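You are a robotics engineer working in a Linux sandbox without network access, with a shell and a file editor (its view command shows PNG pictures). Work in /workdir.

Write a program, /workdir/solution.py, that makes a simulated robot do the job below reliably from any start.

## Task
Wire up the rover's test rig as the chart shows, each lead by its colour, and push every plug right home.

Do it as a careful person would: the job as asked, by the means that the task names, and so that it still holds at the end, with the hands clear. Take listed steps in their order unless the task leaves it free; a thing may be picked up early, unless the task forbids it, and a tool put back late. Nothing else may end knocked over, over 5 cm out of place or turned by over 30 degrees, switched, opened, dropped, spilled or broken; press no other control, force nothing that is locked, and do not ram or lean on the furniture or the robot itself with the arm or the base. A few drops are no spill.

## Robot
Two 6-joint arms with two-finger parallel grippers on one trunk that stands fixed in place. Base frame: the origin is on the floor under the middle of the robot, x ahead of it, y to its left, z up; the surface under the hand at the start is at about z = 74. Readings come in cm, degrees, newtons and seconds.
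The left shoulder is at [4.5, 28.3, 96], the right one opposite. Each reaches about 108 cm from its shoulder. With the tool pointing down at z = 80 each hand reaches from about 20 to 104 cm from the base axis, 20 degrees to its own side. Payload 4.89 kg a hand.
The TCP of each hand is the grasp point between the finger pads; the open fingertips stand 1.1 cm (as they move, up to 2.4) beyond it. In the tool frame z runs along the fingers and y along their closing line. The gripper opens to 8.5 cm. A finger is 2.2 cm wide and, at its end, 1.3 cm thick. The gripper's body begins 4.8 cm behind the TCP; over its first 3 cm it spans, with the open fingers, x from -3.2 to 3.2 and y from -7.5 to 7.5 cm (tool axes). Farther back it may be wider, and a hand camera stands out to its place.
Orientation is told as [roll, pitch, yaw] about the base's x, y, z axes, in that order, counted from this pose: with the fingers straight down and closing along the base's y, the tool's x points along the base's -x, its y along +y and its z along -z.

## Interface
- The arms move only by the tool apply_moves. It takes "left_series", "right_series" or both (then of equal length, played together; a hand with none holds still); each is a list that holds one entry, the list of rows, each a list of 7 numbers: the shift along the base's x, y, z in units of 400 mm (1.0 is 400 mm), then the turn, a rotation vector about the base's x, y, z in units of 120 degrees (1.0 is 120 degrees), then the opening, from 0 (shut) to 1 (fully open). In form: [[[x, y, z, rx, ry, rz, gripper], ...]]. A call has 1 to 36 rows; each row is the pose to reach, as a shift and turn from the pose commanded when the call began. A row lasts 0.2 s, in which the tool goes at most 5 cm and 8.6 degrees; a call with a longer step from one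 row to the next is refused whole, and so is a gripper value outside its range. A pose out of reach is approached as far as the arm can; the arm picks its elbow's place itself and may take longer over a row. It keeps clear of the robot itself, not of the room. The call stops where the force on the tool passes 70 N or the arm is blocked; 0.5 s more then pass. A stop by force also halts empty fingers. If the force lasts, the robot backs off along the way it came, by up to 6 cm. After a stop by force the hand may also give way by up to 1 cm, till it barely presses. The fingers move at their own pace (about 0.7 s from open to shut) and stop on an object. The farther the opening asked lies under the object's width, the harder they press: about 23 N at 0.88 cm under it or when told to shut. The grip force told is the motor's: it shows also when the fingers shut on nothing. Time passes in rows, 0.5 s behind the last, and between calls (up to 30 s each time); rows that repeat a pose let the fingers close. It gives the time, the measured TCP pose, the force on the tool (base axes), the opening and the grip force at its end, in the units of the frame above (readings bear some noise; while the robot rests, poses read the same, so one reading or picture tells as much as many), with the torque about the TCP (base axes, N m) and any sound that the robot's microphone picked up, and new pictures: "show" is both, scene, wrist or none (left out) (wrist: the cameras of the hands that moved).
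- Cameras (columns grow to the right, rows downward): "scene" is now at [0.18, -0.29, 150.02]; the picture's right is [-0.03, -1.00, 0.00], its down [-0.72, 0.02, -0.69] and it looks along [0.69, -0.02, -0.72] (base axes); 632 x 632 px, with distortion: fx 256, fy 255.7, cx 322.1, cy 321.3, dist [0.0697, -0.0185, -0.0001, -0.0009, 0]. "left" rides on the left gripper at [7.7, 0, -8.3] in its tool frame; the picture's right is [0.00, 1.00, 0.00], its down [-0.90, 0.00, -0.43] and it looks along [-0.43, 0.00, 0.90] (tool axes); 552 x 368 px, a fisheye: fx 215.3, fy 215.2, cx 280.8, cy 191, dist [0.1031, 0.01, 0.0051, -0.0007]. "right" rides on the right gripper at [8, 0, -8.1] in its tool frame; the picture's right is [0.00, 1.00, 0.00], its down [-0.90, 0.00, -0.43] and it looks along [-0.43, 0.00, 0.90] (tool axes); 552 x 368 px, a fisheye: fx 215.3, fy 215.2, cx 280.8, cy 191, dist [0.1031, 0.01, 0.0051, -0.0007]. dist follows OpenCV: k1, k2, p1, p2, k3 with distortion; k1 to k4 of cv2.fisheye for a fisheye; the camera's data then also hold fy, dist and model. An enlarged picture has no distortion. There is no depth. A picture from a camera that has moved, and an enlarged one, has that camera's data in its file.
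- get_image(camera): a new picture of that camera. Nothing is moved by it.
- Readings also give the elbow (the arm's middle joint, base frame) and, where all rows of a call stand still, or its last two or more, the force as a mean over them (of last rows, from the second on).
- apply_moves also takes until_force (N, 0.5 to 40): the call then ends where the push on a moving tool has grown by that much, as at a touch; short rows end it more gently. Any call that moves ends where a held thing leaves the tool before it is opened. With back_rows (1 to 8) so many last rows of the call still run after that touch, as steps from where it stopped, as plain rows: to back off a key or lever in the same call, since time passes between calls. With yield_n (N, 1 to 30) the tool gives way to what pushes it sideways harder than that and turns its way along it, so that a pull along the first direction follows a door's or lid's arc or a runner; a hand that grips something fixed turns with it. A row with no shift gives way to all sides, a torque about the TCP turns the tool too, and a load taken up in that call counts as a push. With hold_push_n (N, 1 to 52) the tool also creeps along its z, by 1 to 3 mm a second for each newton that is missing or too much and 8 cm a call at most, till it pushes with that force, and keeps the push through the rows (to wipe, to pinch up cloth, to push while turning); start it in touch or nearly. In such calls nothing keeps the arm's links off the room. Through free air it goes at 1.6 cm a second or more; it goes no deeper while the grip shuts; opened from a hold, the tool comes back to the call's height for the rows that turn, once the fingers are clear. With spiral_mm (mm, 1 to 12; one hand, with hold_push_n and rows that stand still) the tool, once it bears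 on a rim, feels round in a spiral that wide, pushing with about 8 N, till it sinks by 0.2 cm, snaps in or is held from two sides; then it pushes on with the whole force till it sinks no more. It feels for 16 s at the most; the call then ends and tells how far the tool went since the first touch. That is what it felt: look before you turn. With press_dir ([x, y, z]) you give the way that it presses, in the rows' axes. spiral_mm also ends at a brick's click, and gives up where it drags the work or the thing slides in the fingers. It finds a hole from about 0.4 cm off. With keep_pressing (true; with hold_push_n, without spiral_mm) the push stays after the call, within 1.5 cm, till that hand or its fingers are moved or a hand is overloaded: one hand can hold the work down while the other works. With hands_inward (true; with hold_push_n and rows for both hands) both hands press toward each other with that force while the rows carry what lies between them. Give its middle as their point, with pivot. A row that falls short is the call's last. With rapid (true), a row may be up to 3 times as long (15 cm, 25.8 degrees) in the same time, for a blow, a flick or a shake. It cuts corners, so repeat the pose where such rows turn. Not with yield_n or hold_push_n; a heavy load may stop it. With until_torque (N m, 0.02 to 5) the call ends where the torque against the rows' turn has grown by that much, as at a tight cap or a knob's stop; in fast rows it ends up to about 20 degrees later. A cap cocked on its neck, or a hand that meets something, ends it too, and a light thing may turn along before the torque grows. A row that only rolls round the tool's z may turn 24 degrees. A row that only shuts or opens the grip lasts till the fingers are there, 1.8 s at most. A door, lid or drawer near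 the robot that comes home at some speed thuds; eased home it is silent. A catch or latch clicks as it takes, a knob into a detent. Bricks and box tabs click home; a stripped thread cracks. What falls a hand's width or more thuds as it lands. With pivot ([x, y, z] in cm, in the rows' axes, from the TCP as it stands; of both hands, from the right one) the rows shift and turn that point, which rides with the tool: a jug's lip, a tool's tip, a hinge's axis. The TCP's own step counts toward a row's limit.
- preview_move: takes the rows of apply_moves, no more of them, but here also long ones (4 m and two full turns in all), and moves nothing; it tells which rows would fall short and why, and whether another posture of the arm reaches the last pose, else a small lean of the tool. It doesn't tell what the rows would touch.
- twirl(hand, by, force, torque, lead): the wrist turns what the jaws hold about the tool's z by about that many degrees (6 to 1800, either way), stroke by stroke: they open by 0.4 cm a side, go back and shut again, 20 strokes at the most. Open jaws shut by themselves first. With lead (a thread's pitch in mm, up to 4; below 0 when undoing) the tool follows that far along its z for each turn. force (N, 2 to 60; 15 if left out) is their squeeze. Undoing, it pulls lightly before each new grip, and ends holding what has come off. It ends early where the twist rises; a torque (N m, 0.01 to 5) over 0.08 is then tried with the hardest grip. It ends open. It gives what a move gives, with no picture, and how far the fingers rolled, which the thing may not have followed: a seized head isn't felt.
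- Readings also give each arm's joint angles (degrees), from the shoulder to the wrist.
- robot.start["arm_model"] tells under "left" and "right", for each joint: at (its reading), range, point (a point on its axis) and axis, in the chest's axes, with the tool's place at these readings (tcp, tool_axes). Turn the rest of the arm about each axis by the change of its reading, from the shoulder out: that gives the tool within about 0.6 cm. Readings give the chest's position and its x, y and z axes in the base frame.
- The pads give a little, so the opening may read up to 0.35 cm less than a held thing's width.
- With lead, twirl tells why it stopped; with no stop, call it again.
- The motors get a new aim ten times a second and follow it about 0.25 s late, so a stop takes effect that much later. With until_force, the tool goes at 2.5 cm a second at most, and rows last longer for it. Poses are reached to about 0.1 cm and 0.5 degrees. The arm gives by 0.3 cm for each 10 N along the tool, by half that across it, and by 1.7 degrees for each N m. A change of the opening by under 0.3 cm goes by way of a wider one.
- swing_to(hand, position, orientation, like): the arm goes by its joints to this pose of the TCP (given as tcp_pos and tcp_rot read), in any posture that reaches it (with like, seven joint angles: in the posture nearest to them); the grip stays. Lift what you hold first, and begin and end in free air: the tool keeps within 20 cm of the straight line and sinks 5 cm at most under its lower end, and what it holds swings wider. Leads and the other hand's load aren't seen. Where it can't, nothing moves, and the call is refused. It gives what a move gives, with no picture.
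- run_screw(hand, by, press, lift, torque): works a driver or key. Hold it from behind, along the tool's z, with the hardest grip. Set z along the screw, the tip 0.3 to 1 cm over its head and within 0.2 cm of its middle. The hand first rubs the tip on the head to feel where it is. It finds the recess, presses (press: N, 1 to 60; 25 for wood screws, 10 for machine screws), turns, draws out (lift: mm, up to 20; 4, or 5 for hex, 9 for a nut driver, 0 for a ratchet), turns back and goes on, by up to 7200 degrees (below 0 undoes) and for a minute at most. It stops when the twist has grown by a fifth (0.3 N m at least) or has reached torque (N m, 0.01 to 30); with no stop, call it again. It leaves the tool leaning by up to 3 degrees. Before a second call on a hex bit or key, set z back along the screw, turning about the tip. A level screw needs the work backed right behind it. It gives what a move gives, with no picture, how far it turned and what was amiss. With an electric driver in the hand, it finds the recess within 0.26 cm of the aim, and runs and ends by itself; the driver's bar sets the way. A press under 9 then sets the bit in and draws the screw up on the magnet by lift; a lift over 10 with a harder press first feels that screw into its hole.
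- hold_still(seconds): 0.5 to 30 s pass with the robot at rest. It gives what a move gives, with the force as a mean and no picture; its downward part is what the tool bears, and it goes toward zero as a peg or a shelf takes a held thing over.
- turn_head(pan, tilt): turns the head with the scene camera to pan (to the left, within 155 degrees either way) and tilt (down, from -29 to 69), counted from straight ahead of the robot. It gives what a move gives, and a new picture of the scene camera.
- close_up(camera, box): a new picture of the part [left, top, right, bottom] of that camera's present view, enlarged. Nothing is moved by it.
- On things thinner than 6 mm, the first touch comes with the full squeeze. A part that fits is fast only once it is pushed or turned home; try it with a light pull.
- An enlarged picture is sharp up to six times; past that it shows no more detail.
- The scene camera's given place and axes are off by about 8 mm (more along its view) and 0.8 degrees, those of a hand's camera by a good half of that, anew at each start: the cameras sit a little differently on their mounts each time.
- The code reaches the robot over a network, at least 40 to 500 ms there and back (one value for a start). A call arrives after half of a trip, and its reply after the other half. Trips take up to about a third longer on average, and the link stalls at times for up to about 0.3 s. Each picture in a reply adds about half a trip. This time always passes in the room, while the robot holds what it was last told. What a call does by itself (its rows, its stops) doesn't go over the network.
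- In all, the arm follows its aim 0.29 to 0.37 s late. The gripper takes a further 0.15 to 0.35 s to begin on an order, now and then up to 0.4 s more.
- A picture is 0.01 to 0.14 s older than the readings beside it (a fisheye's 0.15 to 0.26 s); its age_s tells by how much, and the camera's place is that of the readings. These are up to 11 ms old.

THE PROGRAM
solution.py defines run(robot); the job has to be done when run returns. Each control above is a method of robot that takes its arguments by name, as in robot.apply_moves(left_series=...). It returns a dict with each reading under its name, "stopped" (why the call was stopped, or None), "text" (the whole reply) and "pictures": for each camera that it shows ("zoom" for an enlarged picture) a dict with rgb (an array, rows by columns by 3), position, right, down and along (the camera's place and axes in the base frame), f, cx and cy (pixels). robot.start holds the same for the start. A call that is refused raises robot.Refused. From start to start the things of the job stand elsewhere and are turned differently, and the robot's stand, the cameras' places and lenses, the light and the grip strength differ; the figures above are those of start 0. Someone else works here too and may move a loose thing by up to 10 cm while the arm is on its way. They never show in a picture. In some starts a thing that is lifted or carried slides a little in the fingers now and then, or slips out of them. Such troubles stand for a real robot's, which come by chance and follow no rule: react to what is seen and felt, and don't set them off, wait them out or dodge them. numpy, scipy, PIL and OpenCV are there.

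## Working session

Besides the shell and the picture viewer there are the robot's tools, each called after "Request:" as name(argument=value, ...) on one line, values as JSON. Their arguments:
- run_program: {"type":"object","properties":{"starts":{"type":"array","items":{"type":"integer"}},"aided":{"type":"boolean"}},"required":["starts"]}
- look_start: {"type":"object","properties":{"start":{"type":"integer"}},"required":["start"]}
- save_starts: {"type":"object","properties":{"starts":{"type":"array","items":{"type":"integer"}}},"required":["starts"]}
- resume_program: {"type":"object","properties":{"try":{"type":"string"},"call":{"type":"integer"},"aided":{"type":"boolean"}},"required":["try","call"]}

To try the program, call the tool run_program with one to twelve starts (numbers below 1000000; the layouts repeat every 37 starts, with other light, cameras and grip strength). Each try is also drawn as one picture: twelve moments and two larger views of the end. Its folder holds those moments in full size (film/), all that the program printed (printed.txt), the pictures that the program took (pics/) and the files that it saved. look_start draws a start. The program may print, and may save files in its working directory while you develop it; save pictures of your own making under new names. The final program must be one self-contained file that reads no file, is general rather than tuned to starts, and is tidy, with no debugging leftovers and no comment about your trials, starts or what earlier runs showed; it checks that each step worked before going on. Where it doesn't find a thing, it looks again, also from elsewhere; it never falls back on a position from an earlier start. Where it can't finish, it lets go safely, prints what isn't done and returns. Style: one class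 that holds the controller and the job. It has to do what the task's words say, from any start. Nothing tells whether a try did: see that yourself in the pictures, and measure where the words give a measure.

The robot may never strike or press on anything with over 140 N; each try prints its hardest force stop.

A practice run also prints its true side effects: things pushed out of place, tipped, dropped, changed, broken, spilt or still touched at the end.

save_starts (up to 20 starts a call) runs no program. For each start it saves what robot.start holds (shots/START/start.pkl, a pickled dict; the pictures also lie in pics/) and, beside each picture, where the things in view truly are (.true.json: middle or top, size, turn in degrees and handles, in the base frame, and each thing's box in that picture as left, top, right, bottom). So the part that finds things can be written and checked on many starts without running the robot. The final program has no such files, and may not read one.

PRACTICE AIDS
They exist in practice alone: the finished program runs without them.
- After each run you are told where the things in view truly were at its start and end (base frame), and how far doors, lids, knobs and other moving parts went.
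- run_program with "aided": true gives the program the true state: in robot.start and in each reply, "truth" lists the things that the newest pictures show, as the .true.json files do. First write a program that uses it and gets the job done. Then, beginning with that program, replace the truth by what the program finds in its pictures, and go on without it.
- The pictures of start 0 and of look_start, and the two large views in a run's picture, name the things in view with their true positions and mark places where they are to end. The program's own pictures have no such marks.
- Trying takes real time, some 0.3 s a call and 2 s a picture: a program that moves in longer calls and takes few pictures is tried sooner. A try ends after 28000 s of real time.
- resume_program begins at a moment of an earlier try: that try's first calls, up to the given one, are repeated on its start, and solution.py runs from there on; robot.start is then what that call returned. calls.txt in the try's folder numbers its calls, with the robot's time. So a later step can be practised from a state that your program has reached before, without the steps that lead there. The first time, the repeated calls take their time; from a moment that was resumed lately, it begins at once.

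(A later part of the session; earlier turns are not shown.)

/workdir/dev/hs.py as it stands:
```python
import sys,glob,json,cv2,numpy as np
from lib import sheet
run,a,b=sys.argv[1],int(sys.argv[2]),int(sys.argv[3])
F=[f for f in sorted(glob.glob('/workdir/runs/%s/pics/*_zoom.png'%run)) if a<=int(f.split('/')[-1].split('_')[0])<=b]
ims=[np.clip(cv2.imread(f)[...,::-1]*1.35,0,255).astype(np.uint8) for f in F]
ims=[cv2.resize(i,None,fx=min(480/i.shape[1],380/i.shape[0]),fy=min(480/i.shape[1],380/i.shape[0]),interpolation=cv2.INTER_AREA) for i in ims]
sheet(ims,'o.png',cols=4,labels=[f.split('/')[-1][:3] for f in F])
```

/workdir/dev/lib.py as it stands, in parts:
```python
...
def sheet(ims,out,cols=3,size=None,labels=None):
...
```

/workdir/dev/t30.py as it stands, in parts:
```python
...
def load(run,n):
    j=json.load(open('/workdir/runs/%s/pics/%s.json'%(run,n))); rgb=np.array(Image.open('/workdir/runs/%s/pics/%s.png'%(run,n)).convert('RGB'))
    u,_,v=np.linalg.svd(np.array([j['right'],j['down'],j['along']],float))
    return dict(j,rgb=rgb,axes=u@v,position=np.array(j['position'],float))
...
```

View /workdir/dev/o_first.png

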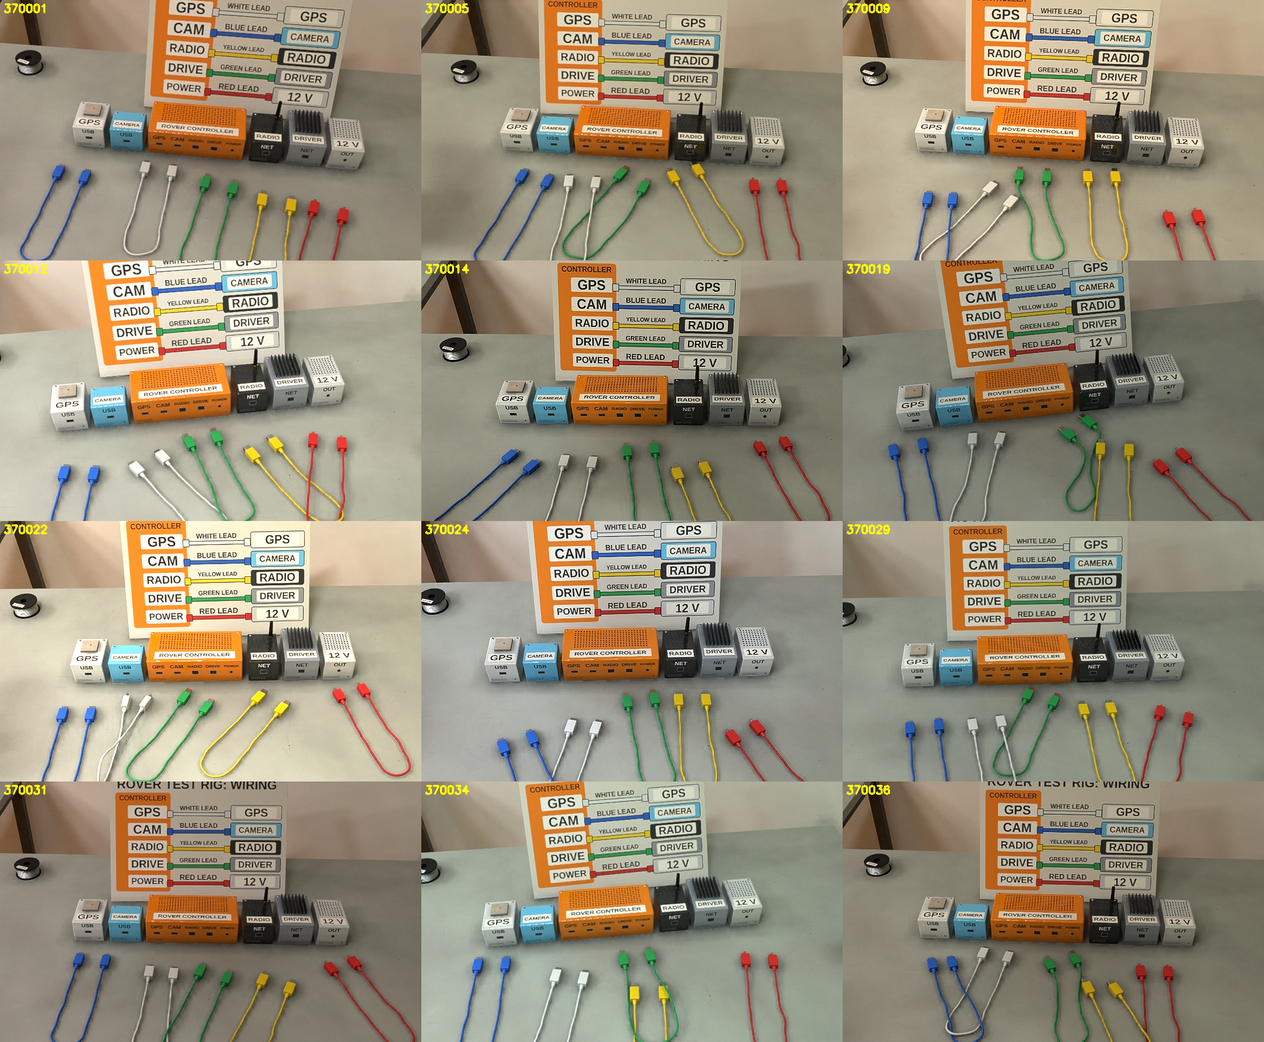

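View /workdir/dev/o_last.png

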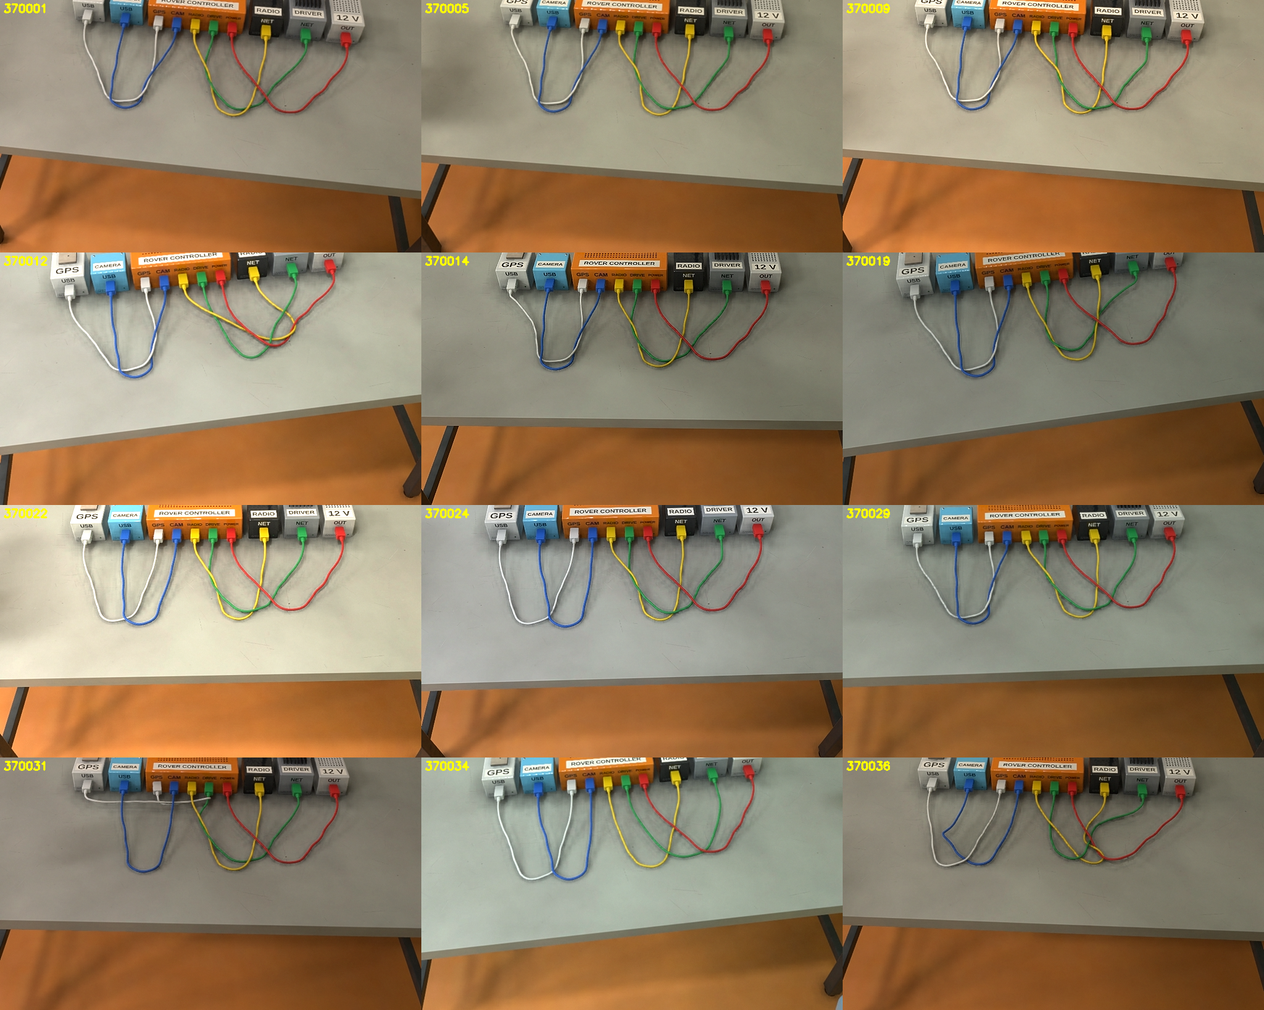

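View /workdir/dev/o.png

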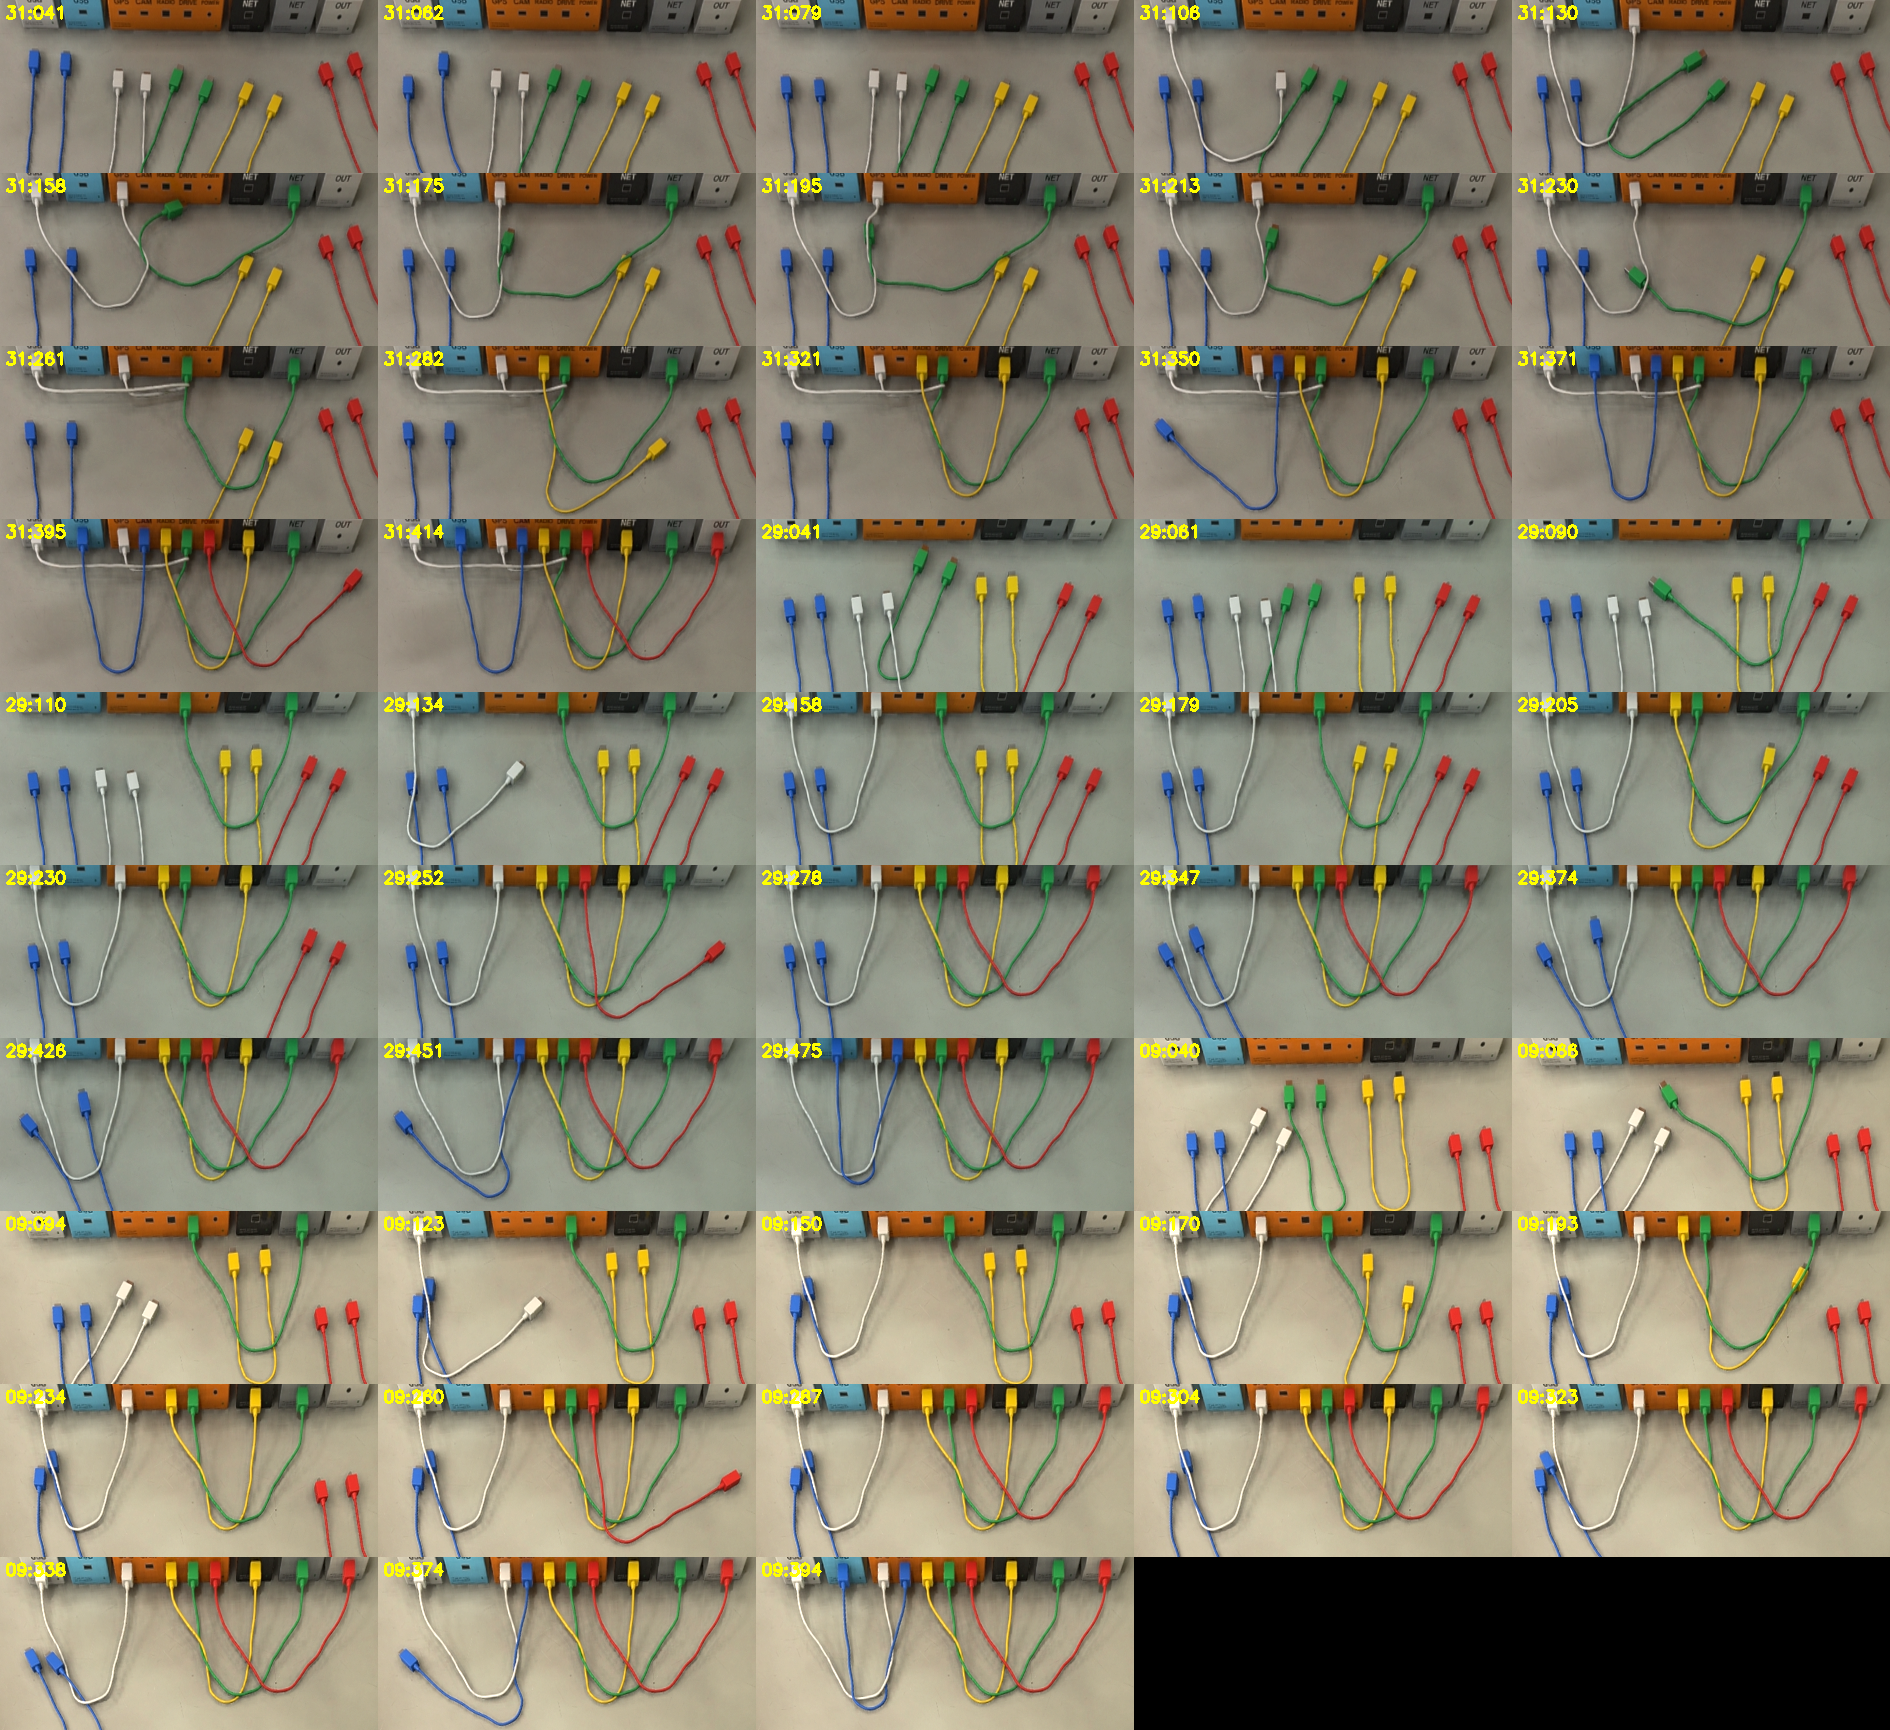

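```bash
cd /workdir/dev; python3 hs.py 043_start370029 279 450; python3 -c "
from PIL import Image
i=Image.open('o.png'); print(i.size)"; awk '$1>=278 && $1<=451' ../runs/043_start370029/calls.txt | awk '{printf "%s:%s%s ", $1, $2, ($4=="close_up"?"*":"")}'; echo; python3 - <<'EOF'
import json,glob,numpy as np
np.set_printoptions(precision=2,suppress=True)
for f in sorted(glob.glob('/workdir/runs/043_start370029/pics/*_zoom.json')):
    n=int(f.split('/')[-1][:3])
    if 279<=n<=450:
        j=json.load(open(f)); print(n,np.array(j['position']),np.array(j['along']))
EOF
```

```text
(1520, 2280)
278:643.0 279:661.4 280:663.7 281:665.0 282:666.3 283:666.6* 284:668.9 285:670.3 286:688.6 287:690.9 288:692.3 289:692.5* 290:694.8 291:696.2 292:697.5 293:698.8 294:717.1 295:719.5 296:721.0 297:729.1 298:731.6 299:733.8 300:740.5 301:744.2 302:744.5* 303:749.8 304:750.1* 305:752.6 306:754.7 307:756.0 308:758.5 309:759.9 310:761.6 311:761.9* 312:763.6 313:764.9 314:766.2 315:767.5 316:769.0 317:770.5 318:770.9* 319:774.1 320:782.4 321:783.5 322:783.8* 323:790.0 324:793.9 325:795.6 326:803.1 327:806.8 328:807.1* 329:812.0 330:812.2* 331:816.3 332:817.7 333:819.0 334:821.5 335:823.0 336:823.3* 337:832.2 338:833.4 339:834.7 340:836.0 341:836.3* 342:838.5 343:840.8 344:843.1 345:844.3 346:845.6 347:847.0 348:847.2* 349:849.5 350:850.8 351:852.1 352:853.4 353:854.7 354:865.3 355:867.6 356:869.1 357:870.5 358:871.8 359:872.1* 360:874.3 361:884.4 362:886.7 363:888.2 364:889.6 365:889.9* 366:892.1 367:893.5 368:894.8 369:905.0 370:907.1 371:908.6 372:915.7 373:919.4 374:921.0 375:928.5 376:932.2 377:932.5* 378:937.7 379:938.0* 380:941.6 381:942.9 382:945.5 383:947.0 384:947.3* 385:955.9 386:956.2* 387:958.5 388:961.5 389:963.8 390:964.9 391:965.3* 392:967.4 393:968.7 394:970.1 395:971.4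 396:976.3 397:978.4 398:980.2 399:986.9 400:990.6 401:990.9* 402:995.1 403:995.4* 404:999.0 405:1000.3 406:1001.6 407:1003.0 408:1005.3 409:1006.8 410:1007.0* 411:1015.9 412:1017.4 413:1018.7 414:1020.1 415:1020.4* 416:1022.6 417:1024.0 418:1025.3 419:1028.6 420:1030.3 421:1032.3 422:1039.0 423:1042.5 424:1042.8* 425:1047.5 426:1047.8* 427:1051.6 428:1052.9 429:1054.2 430:1056.9 431:1058.5 432:1060.8 433:1062.8 434:1069.7 435:1072.2 436:1072.7* 437:1076.4 438:1077.7 439:1080.1 440:1081.8 441:1084.2 442:1086.1 443:1092.9 444:1096.4 445:1100.5 446:1100.8* 447:1104.3 448:1105.7 449:1108.0 450:1109.5 451:1112.2 
281 [69.67  8.62 91.31] [ 0.43  0.04 -0.9 ]
291 [69.32  8.3  86.12] [ 0.43  0.06 -0.9 ]
298 [69.27  8.28 85.15] [ 0.43  0.05 -0.9 ]
307 [77.65 -4.73 87.43] [ 0.43  0.   -0.9 ]
315 [77.4  -4.78 88.05] [ 0.44 -0.   -0.9 ]
326 [77.57 -4.81 88.07] [ 0.43  0.   -0.9 ]
332 [77.49 -4.72 87.99] [ 0.43  0.   -0.9 ]
347 [  0.58  -0.36 150.71] [ 0.75 -0.03 -0.66]
349 [71.91  6.67 91.14] [ 0.4   0.15 -0.91]
356 [72.3   6.1  86.12] [ 0.38  0.19 -0.91]
363 [72.57  5.68 85.  ] [ 0.37  0.24 -0.9 ]
368 [78.54 -3.59 90.25] [ 0.25  0.02 -0.97]
374 [  0.58  -0.35 150.71] [ 0.75 -0.03 -0.66]
376 [73.68  4.26 91.61] [ 0.42  0.07 -0.9 ]
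382 [73.09  4.09 84.72] [ 0.42  0.09 -0.9 ]
388 [78.85 -4.69 87.53] [ 0.33 -0.   -0.94]
395 [78.79 -4.71 87.64] [ 0.33 -0.   -0.94]
406 [78.72 -4.73 87.56] [ 0.34  0.   -0.94]
413 [78.7  -4.79 87.5 ] [ 0.34  0.   -0.94]
426 [  0.58  -0.35 150.71] [ 0.75 -0.03 -0.66]
428 [71.75  3.59 89.24] [ 0.62  0.13 -0.77]
433 [70.98  3.36 82.97] [ 0.61  0.14 -0.78]
435 [76.58 -4.63 86.55] [ 0.51 -0.   -0.86]
440 [76.56 -4.68 86.66] [ 0.5  -0.   -0.86]
```

View /workdir/dev/o.png

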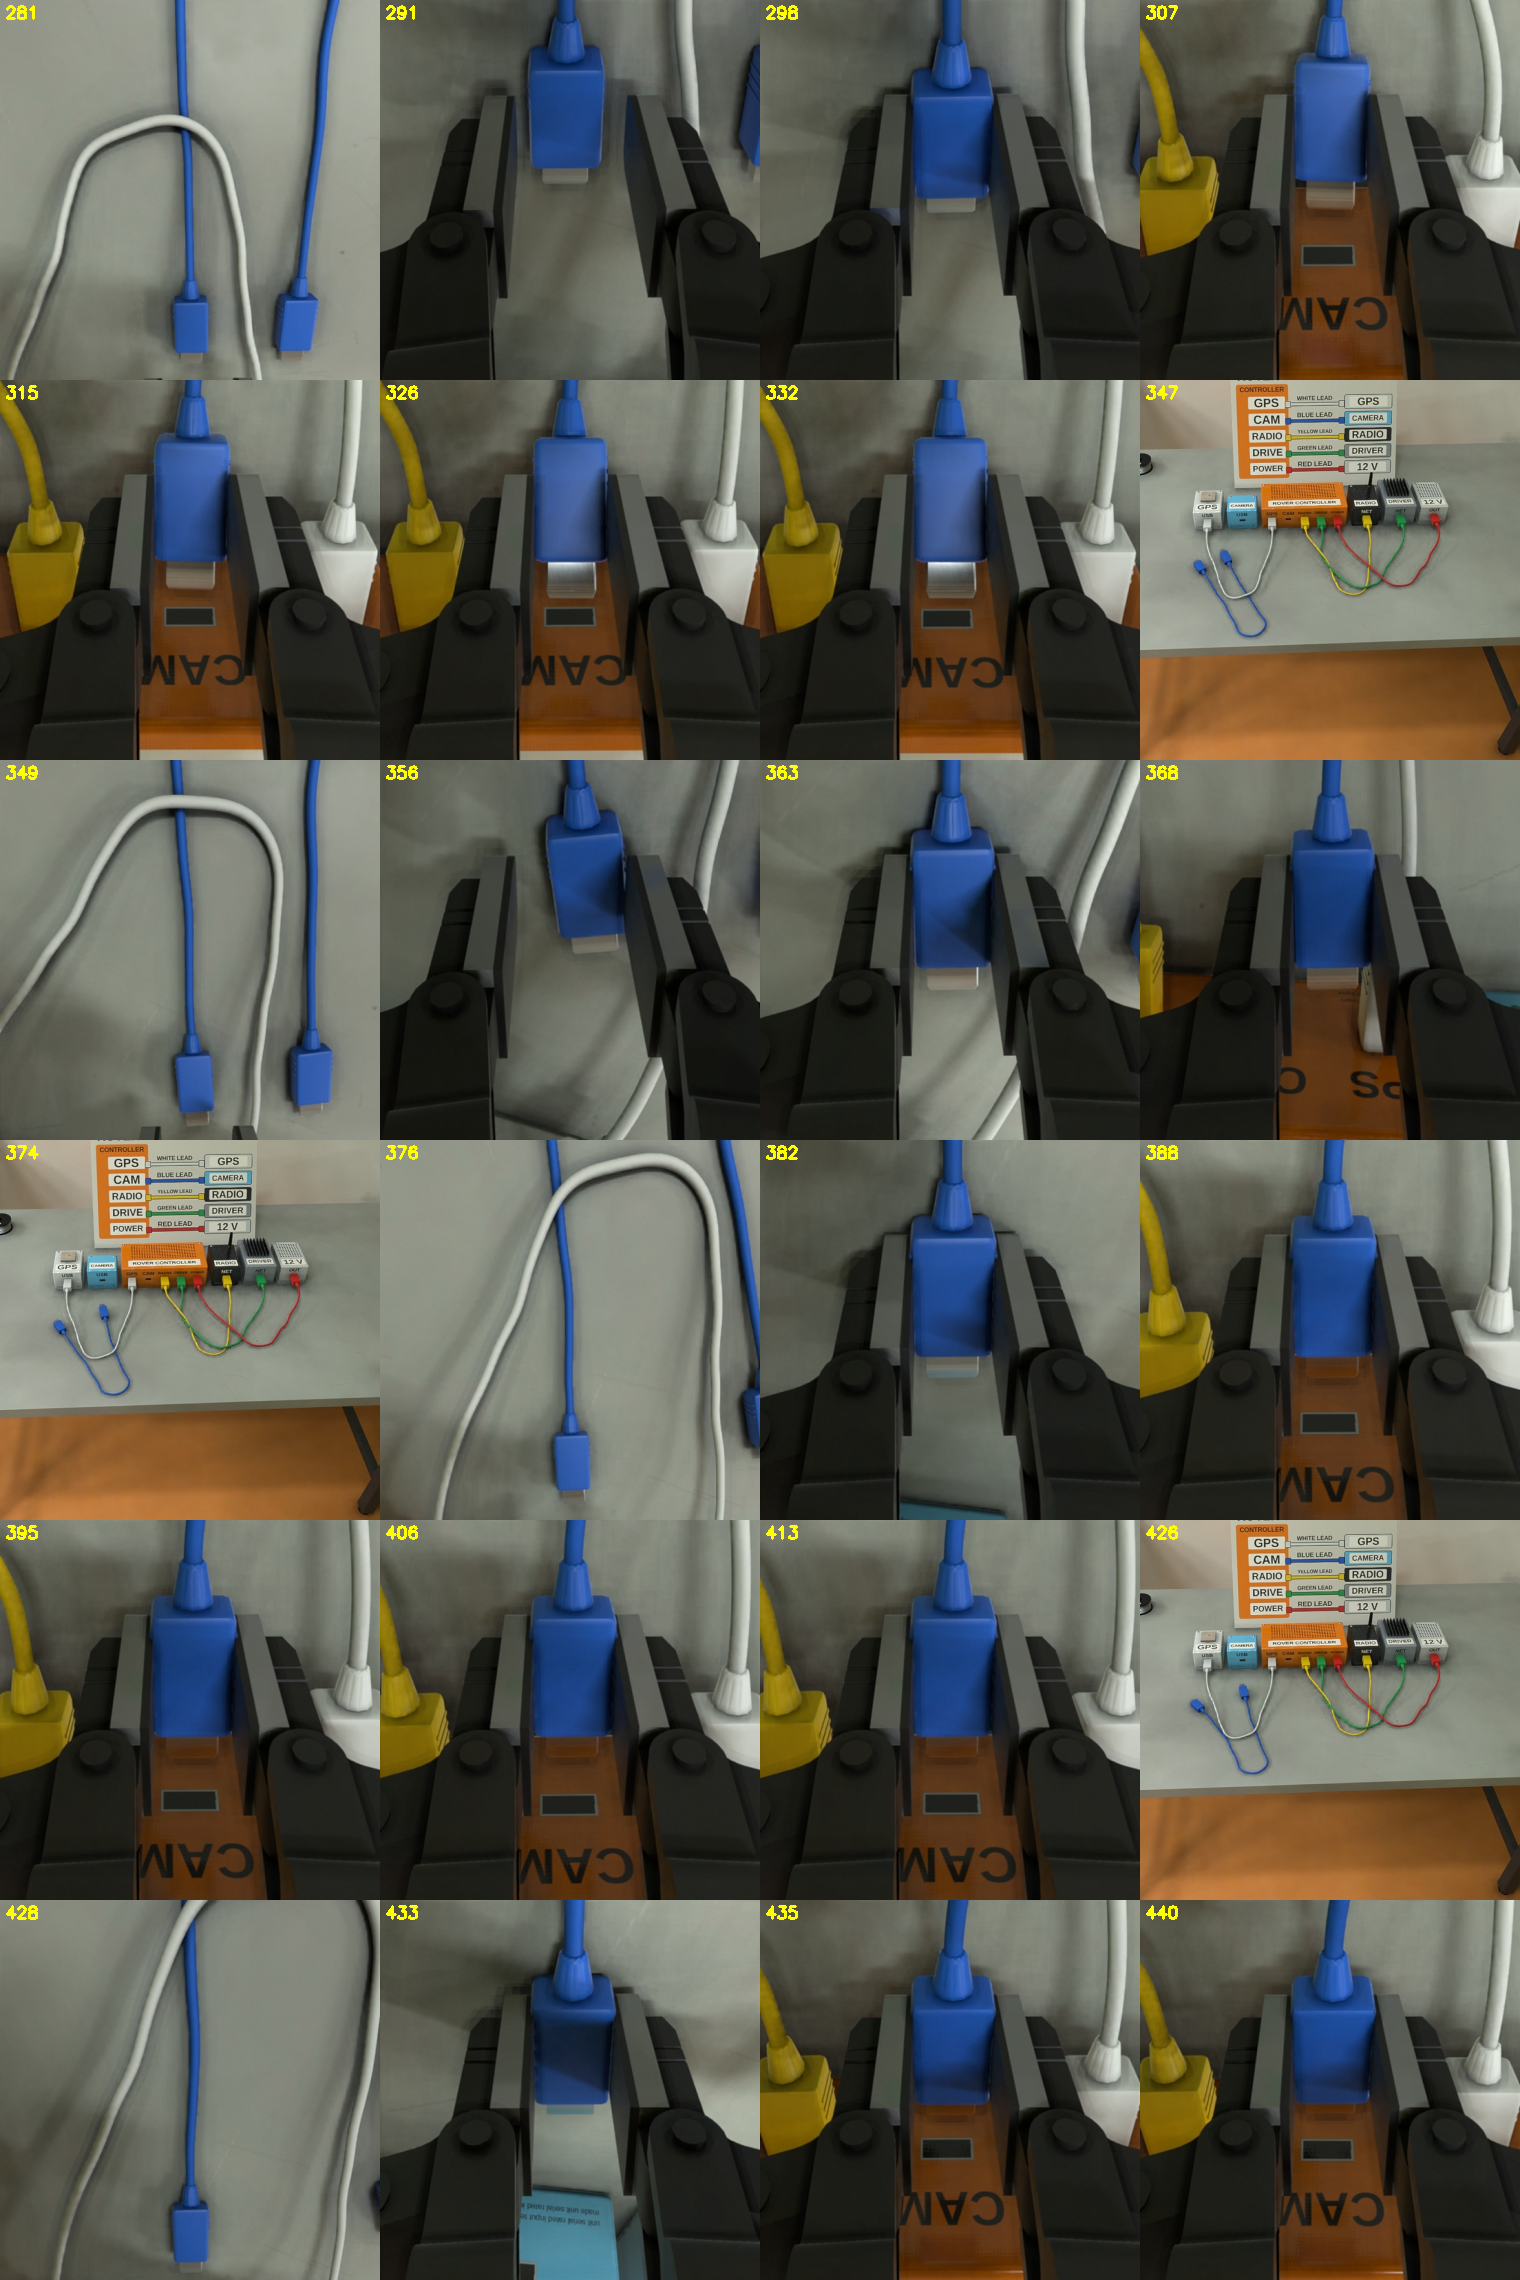

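```bash
cd /workdir/dev; python3 - <<'EOF'
import glob,cv2,numpy as np
from lib import sheet
ims=[];lab=[]
for run,idx in (('043_start370022',(-4,-1)),('043_start370024',(-1,)),('043_start370031',(-10,-8,-5))):
    F=sorted(glob.glob('/workdir/runs/%s/pics/*_zoom.png'%run))
    for k in idx:
        i=np.clip(cv2.imread(F[k])[...,::-1]*1.35,0,255).astype(np.uint8)
        ims.append(cv2.resize(i,None,fx=420/i.shape[0],fy=420/i.shape[0],interpolation=cv2.INTER_AREA)); lab.append(run[-6:]+':'+F[k].split('/')[-1][:3])
sheet(ims,'o.png',cols=3,labels=lab)
EOF
cmp ../solution.py clean.py && cmp ../solution.py ../runs/043_start370031/solution.py && echo "final = tested"; python3 -m pyflakes ../solution.py; grep -nE "open\(|truth|pickle|imwrite|start [0-9]" ../solution.py
```

```text
final = tested
python3.13: No module named pyflakes
```

View /workdir/dev/o.png

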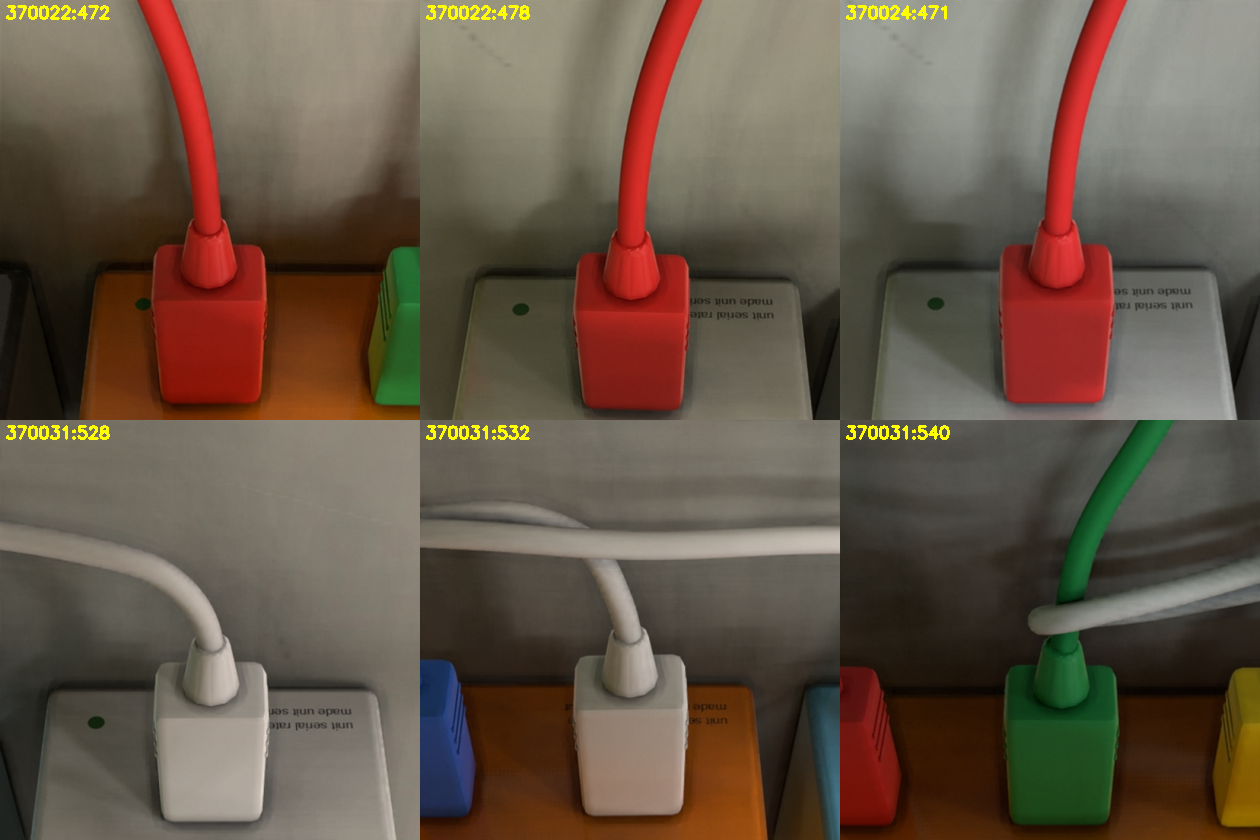

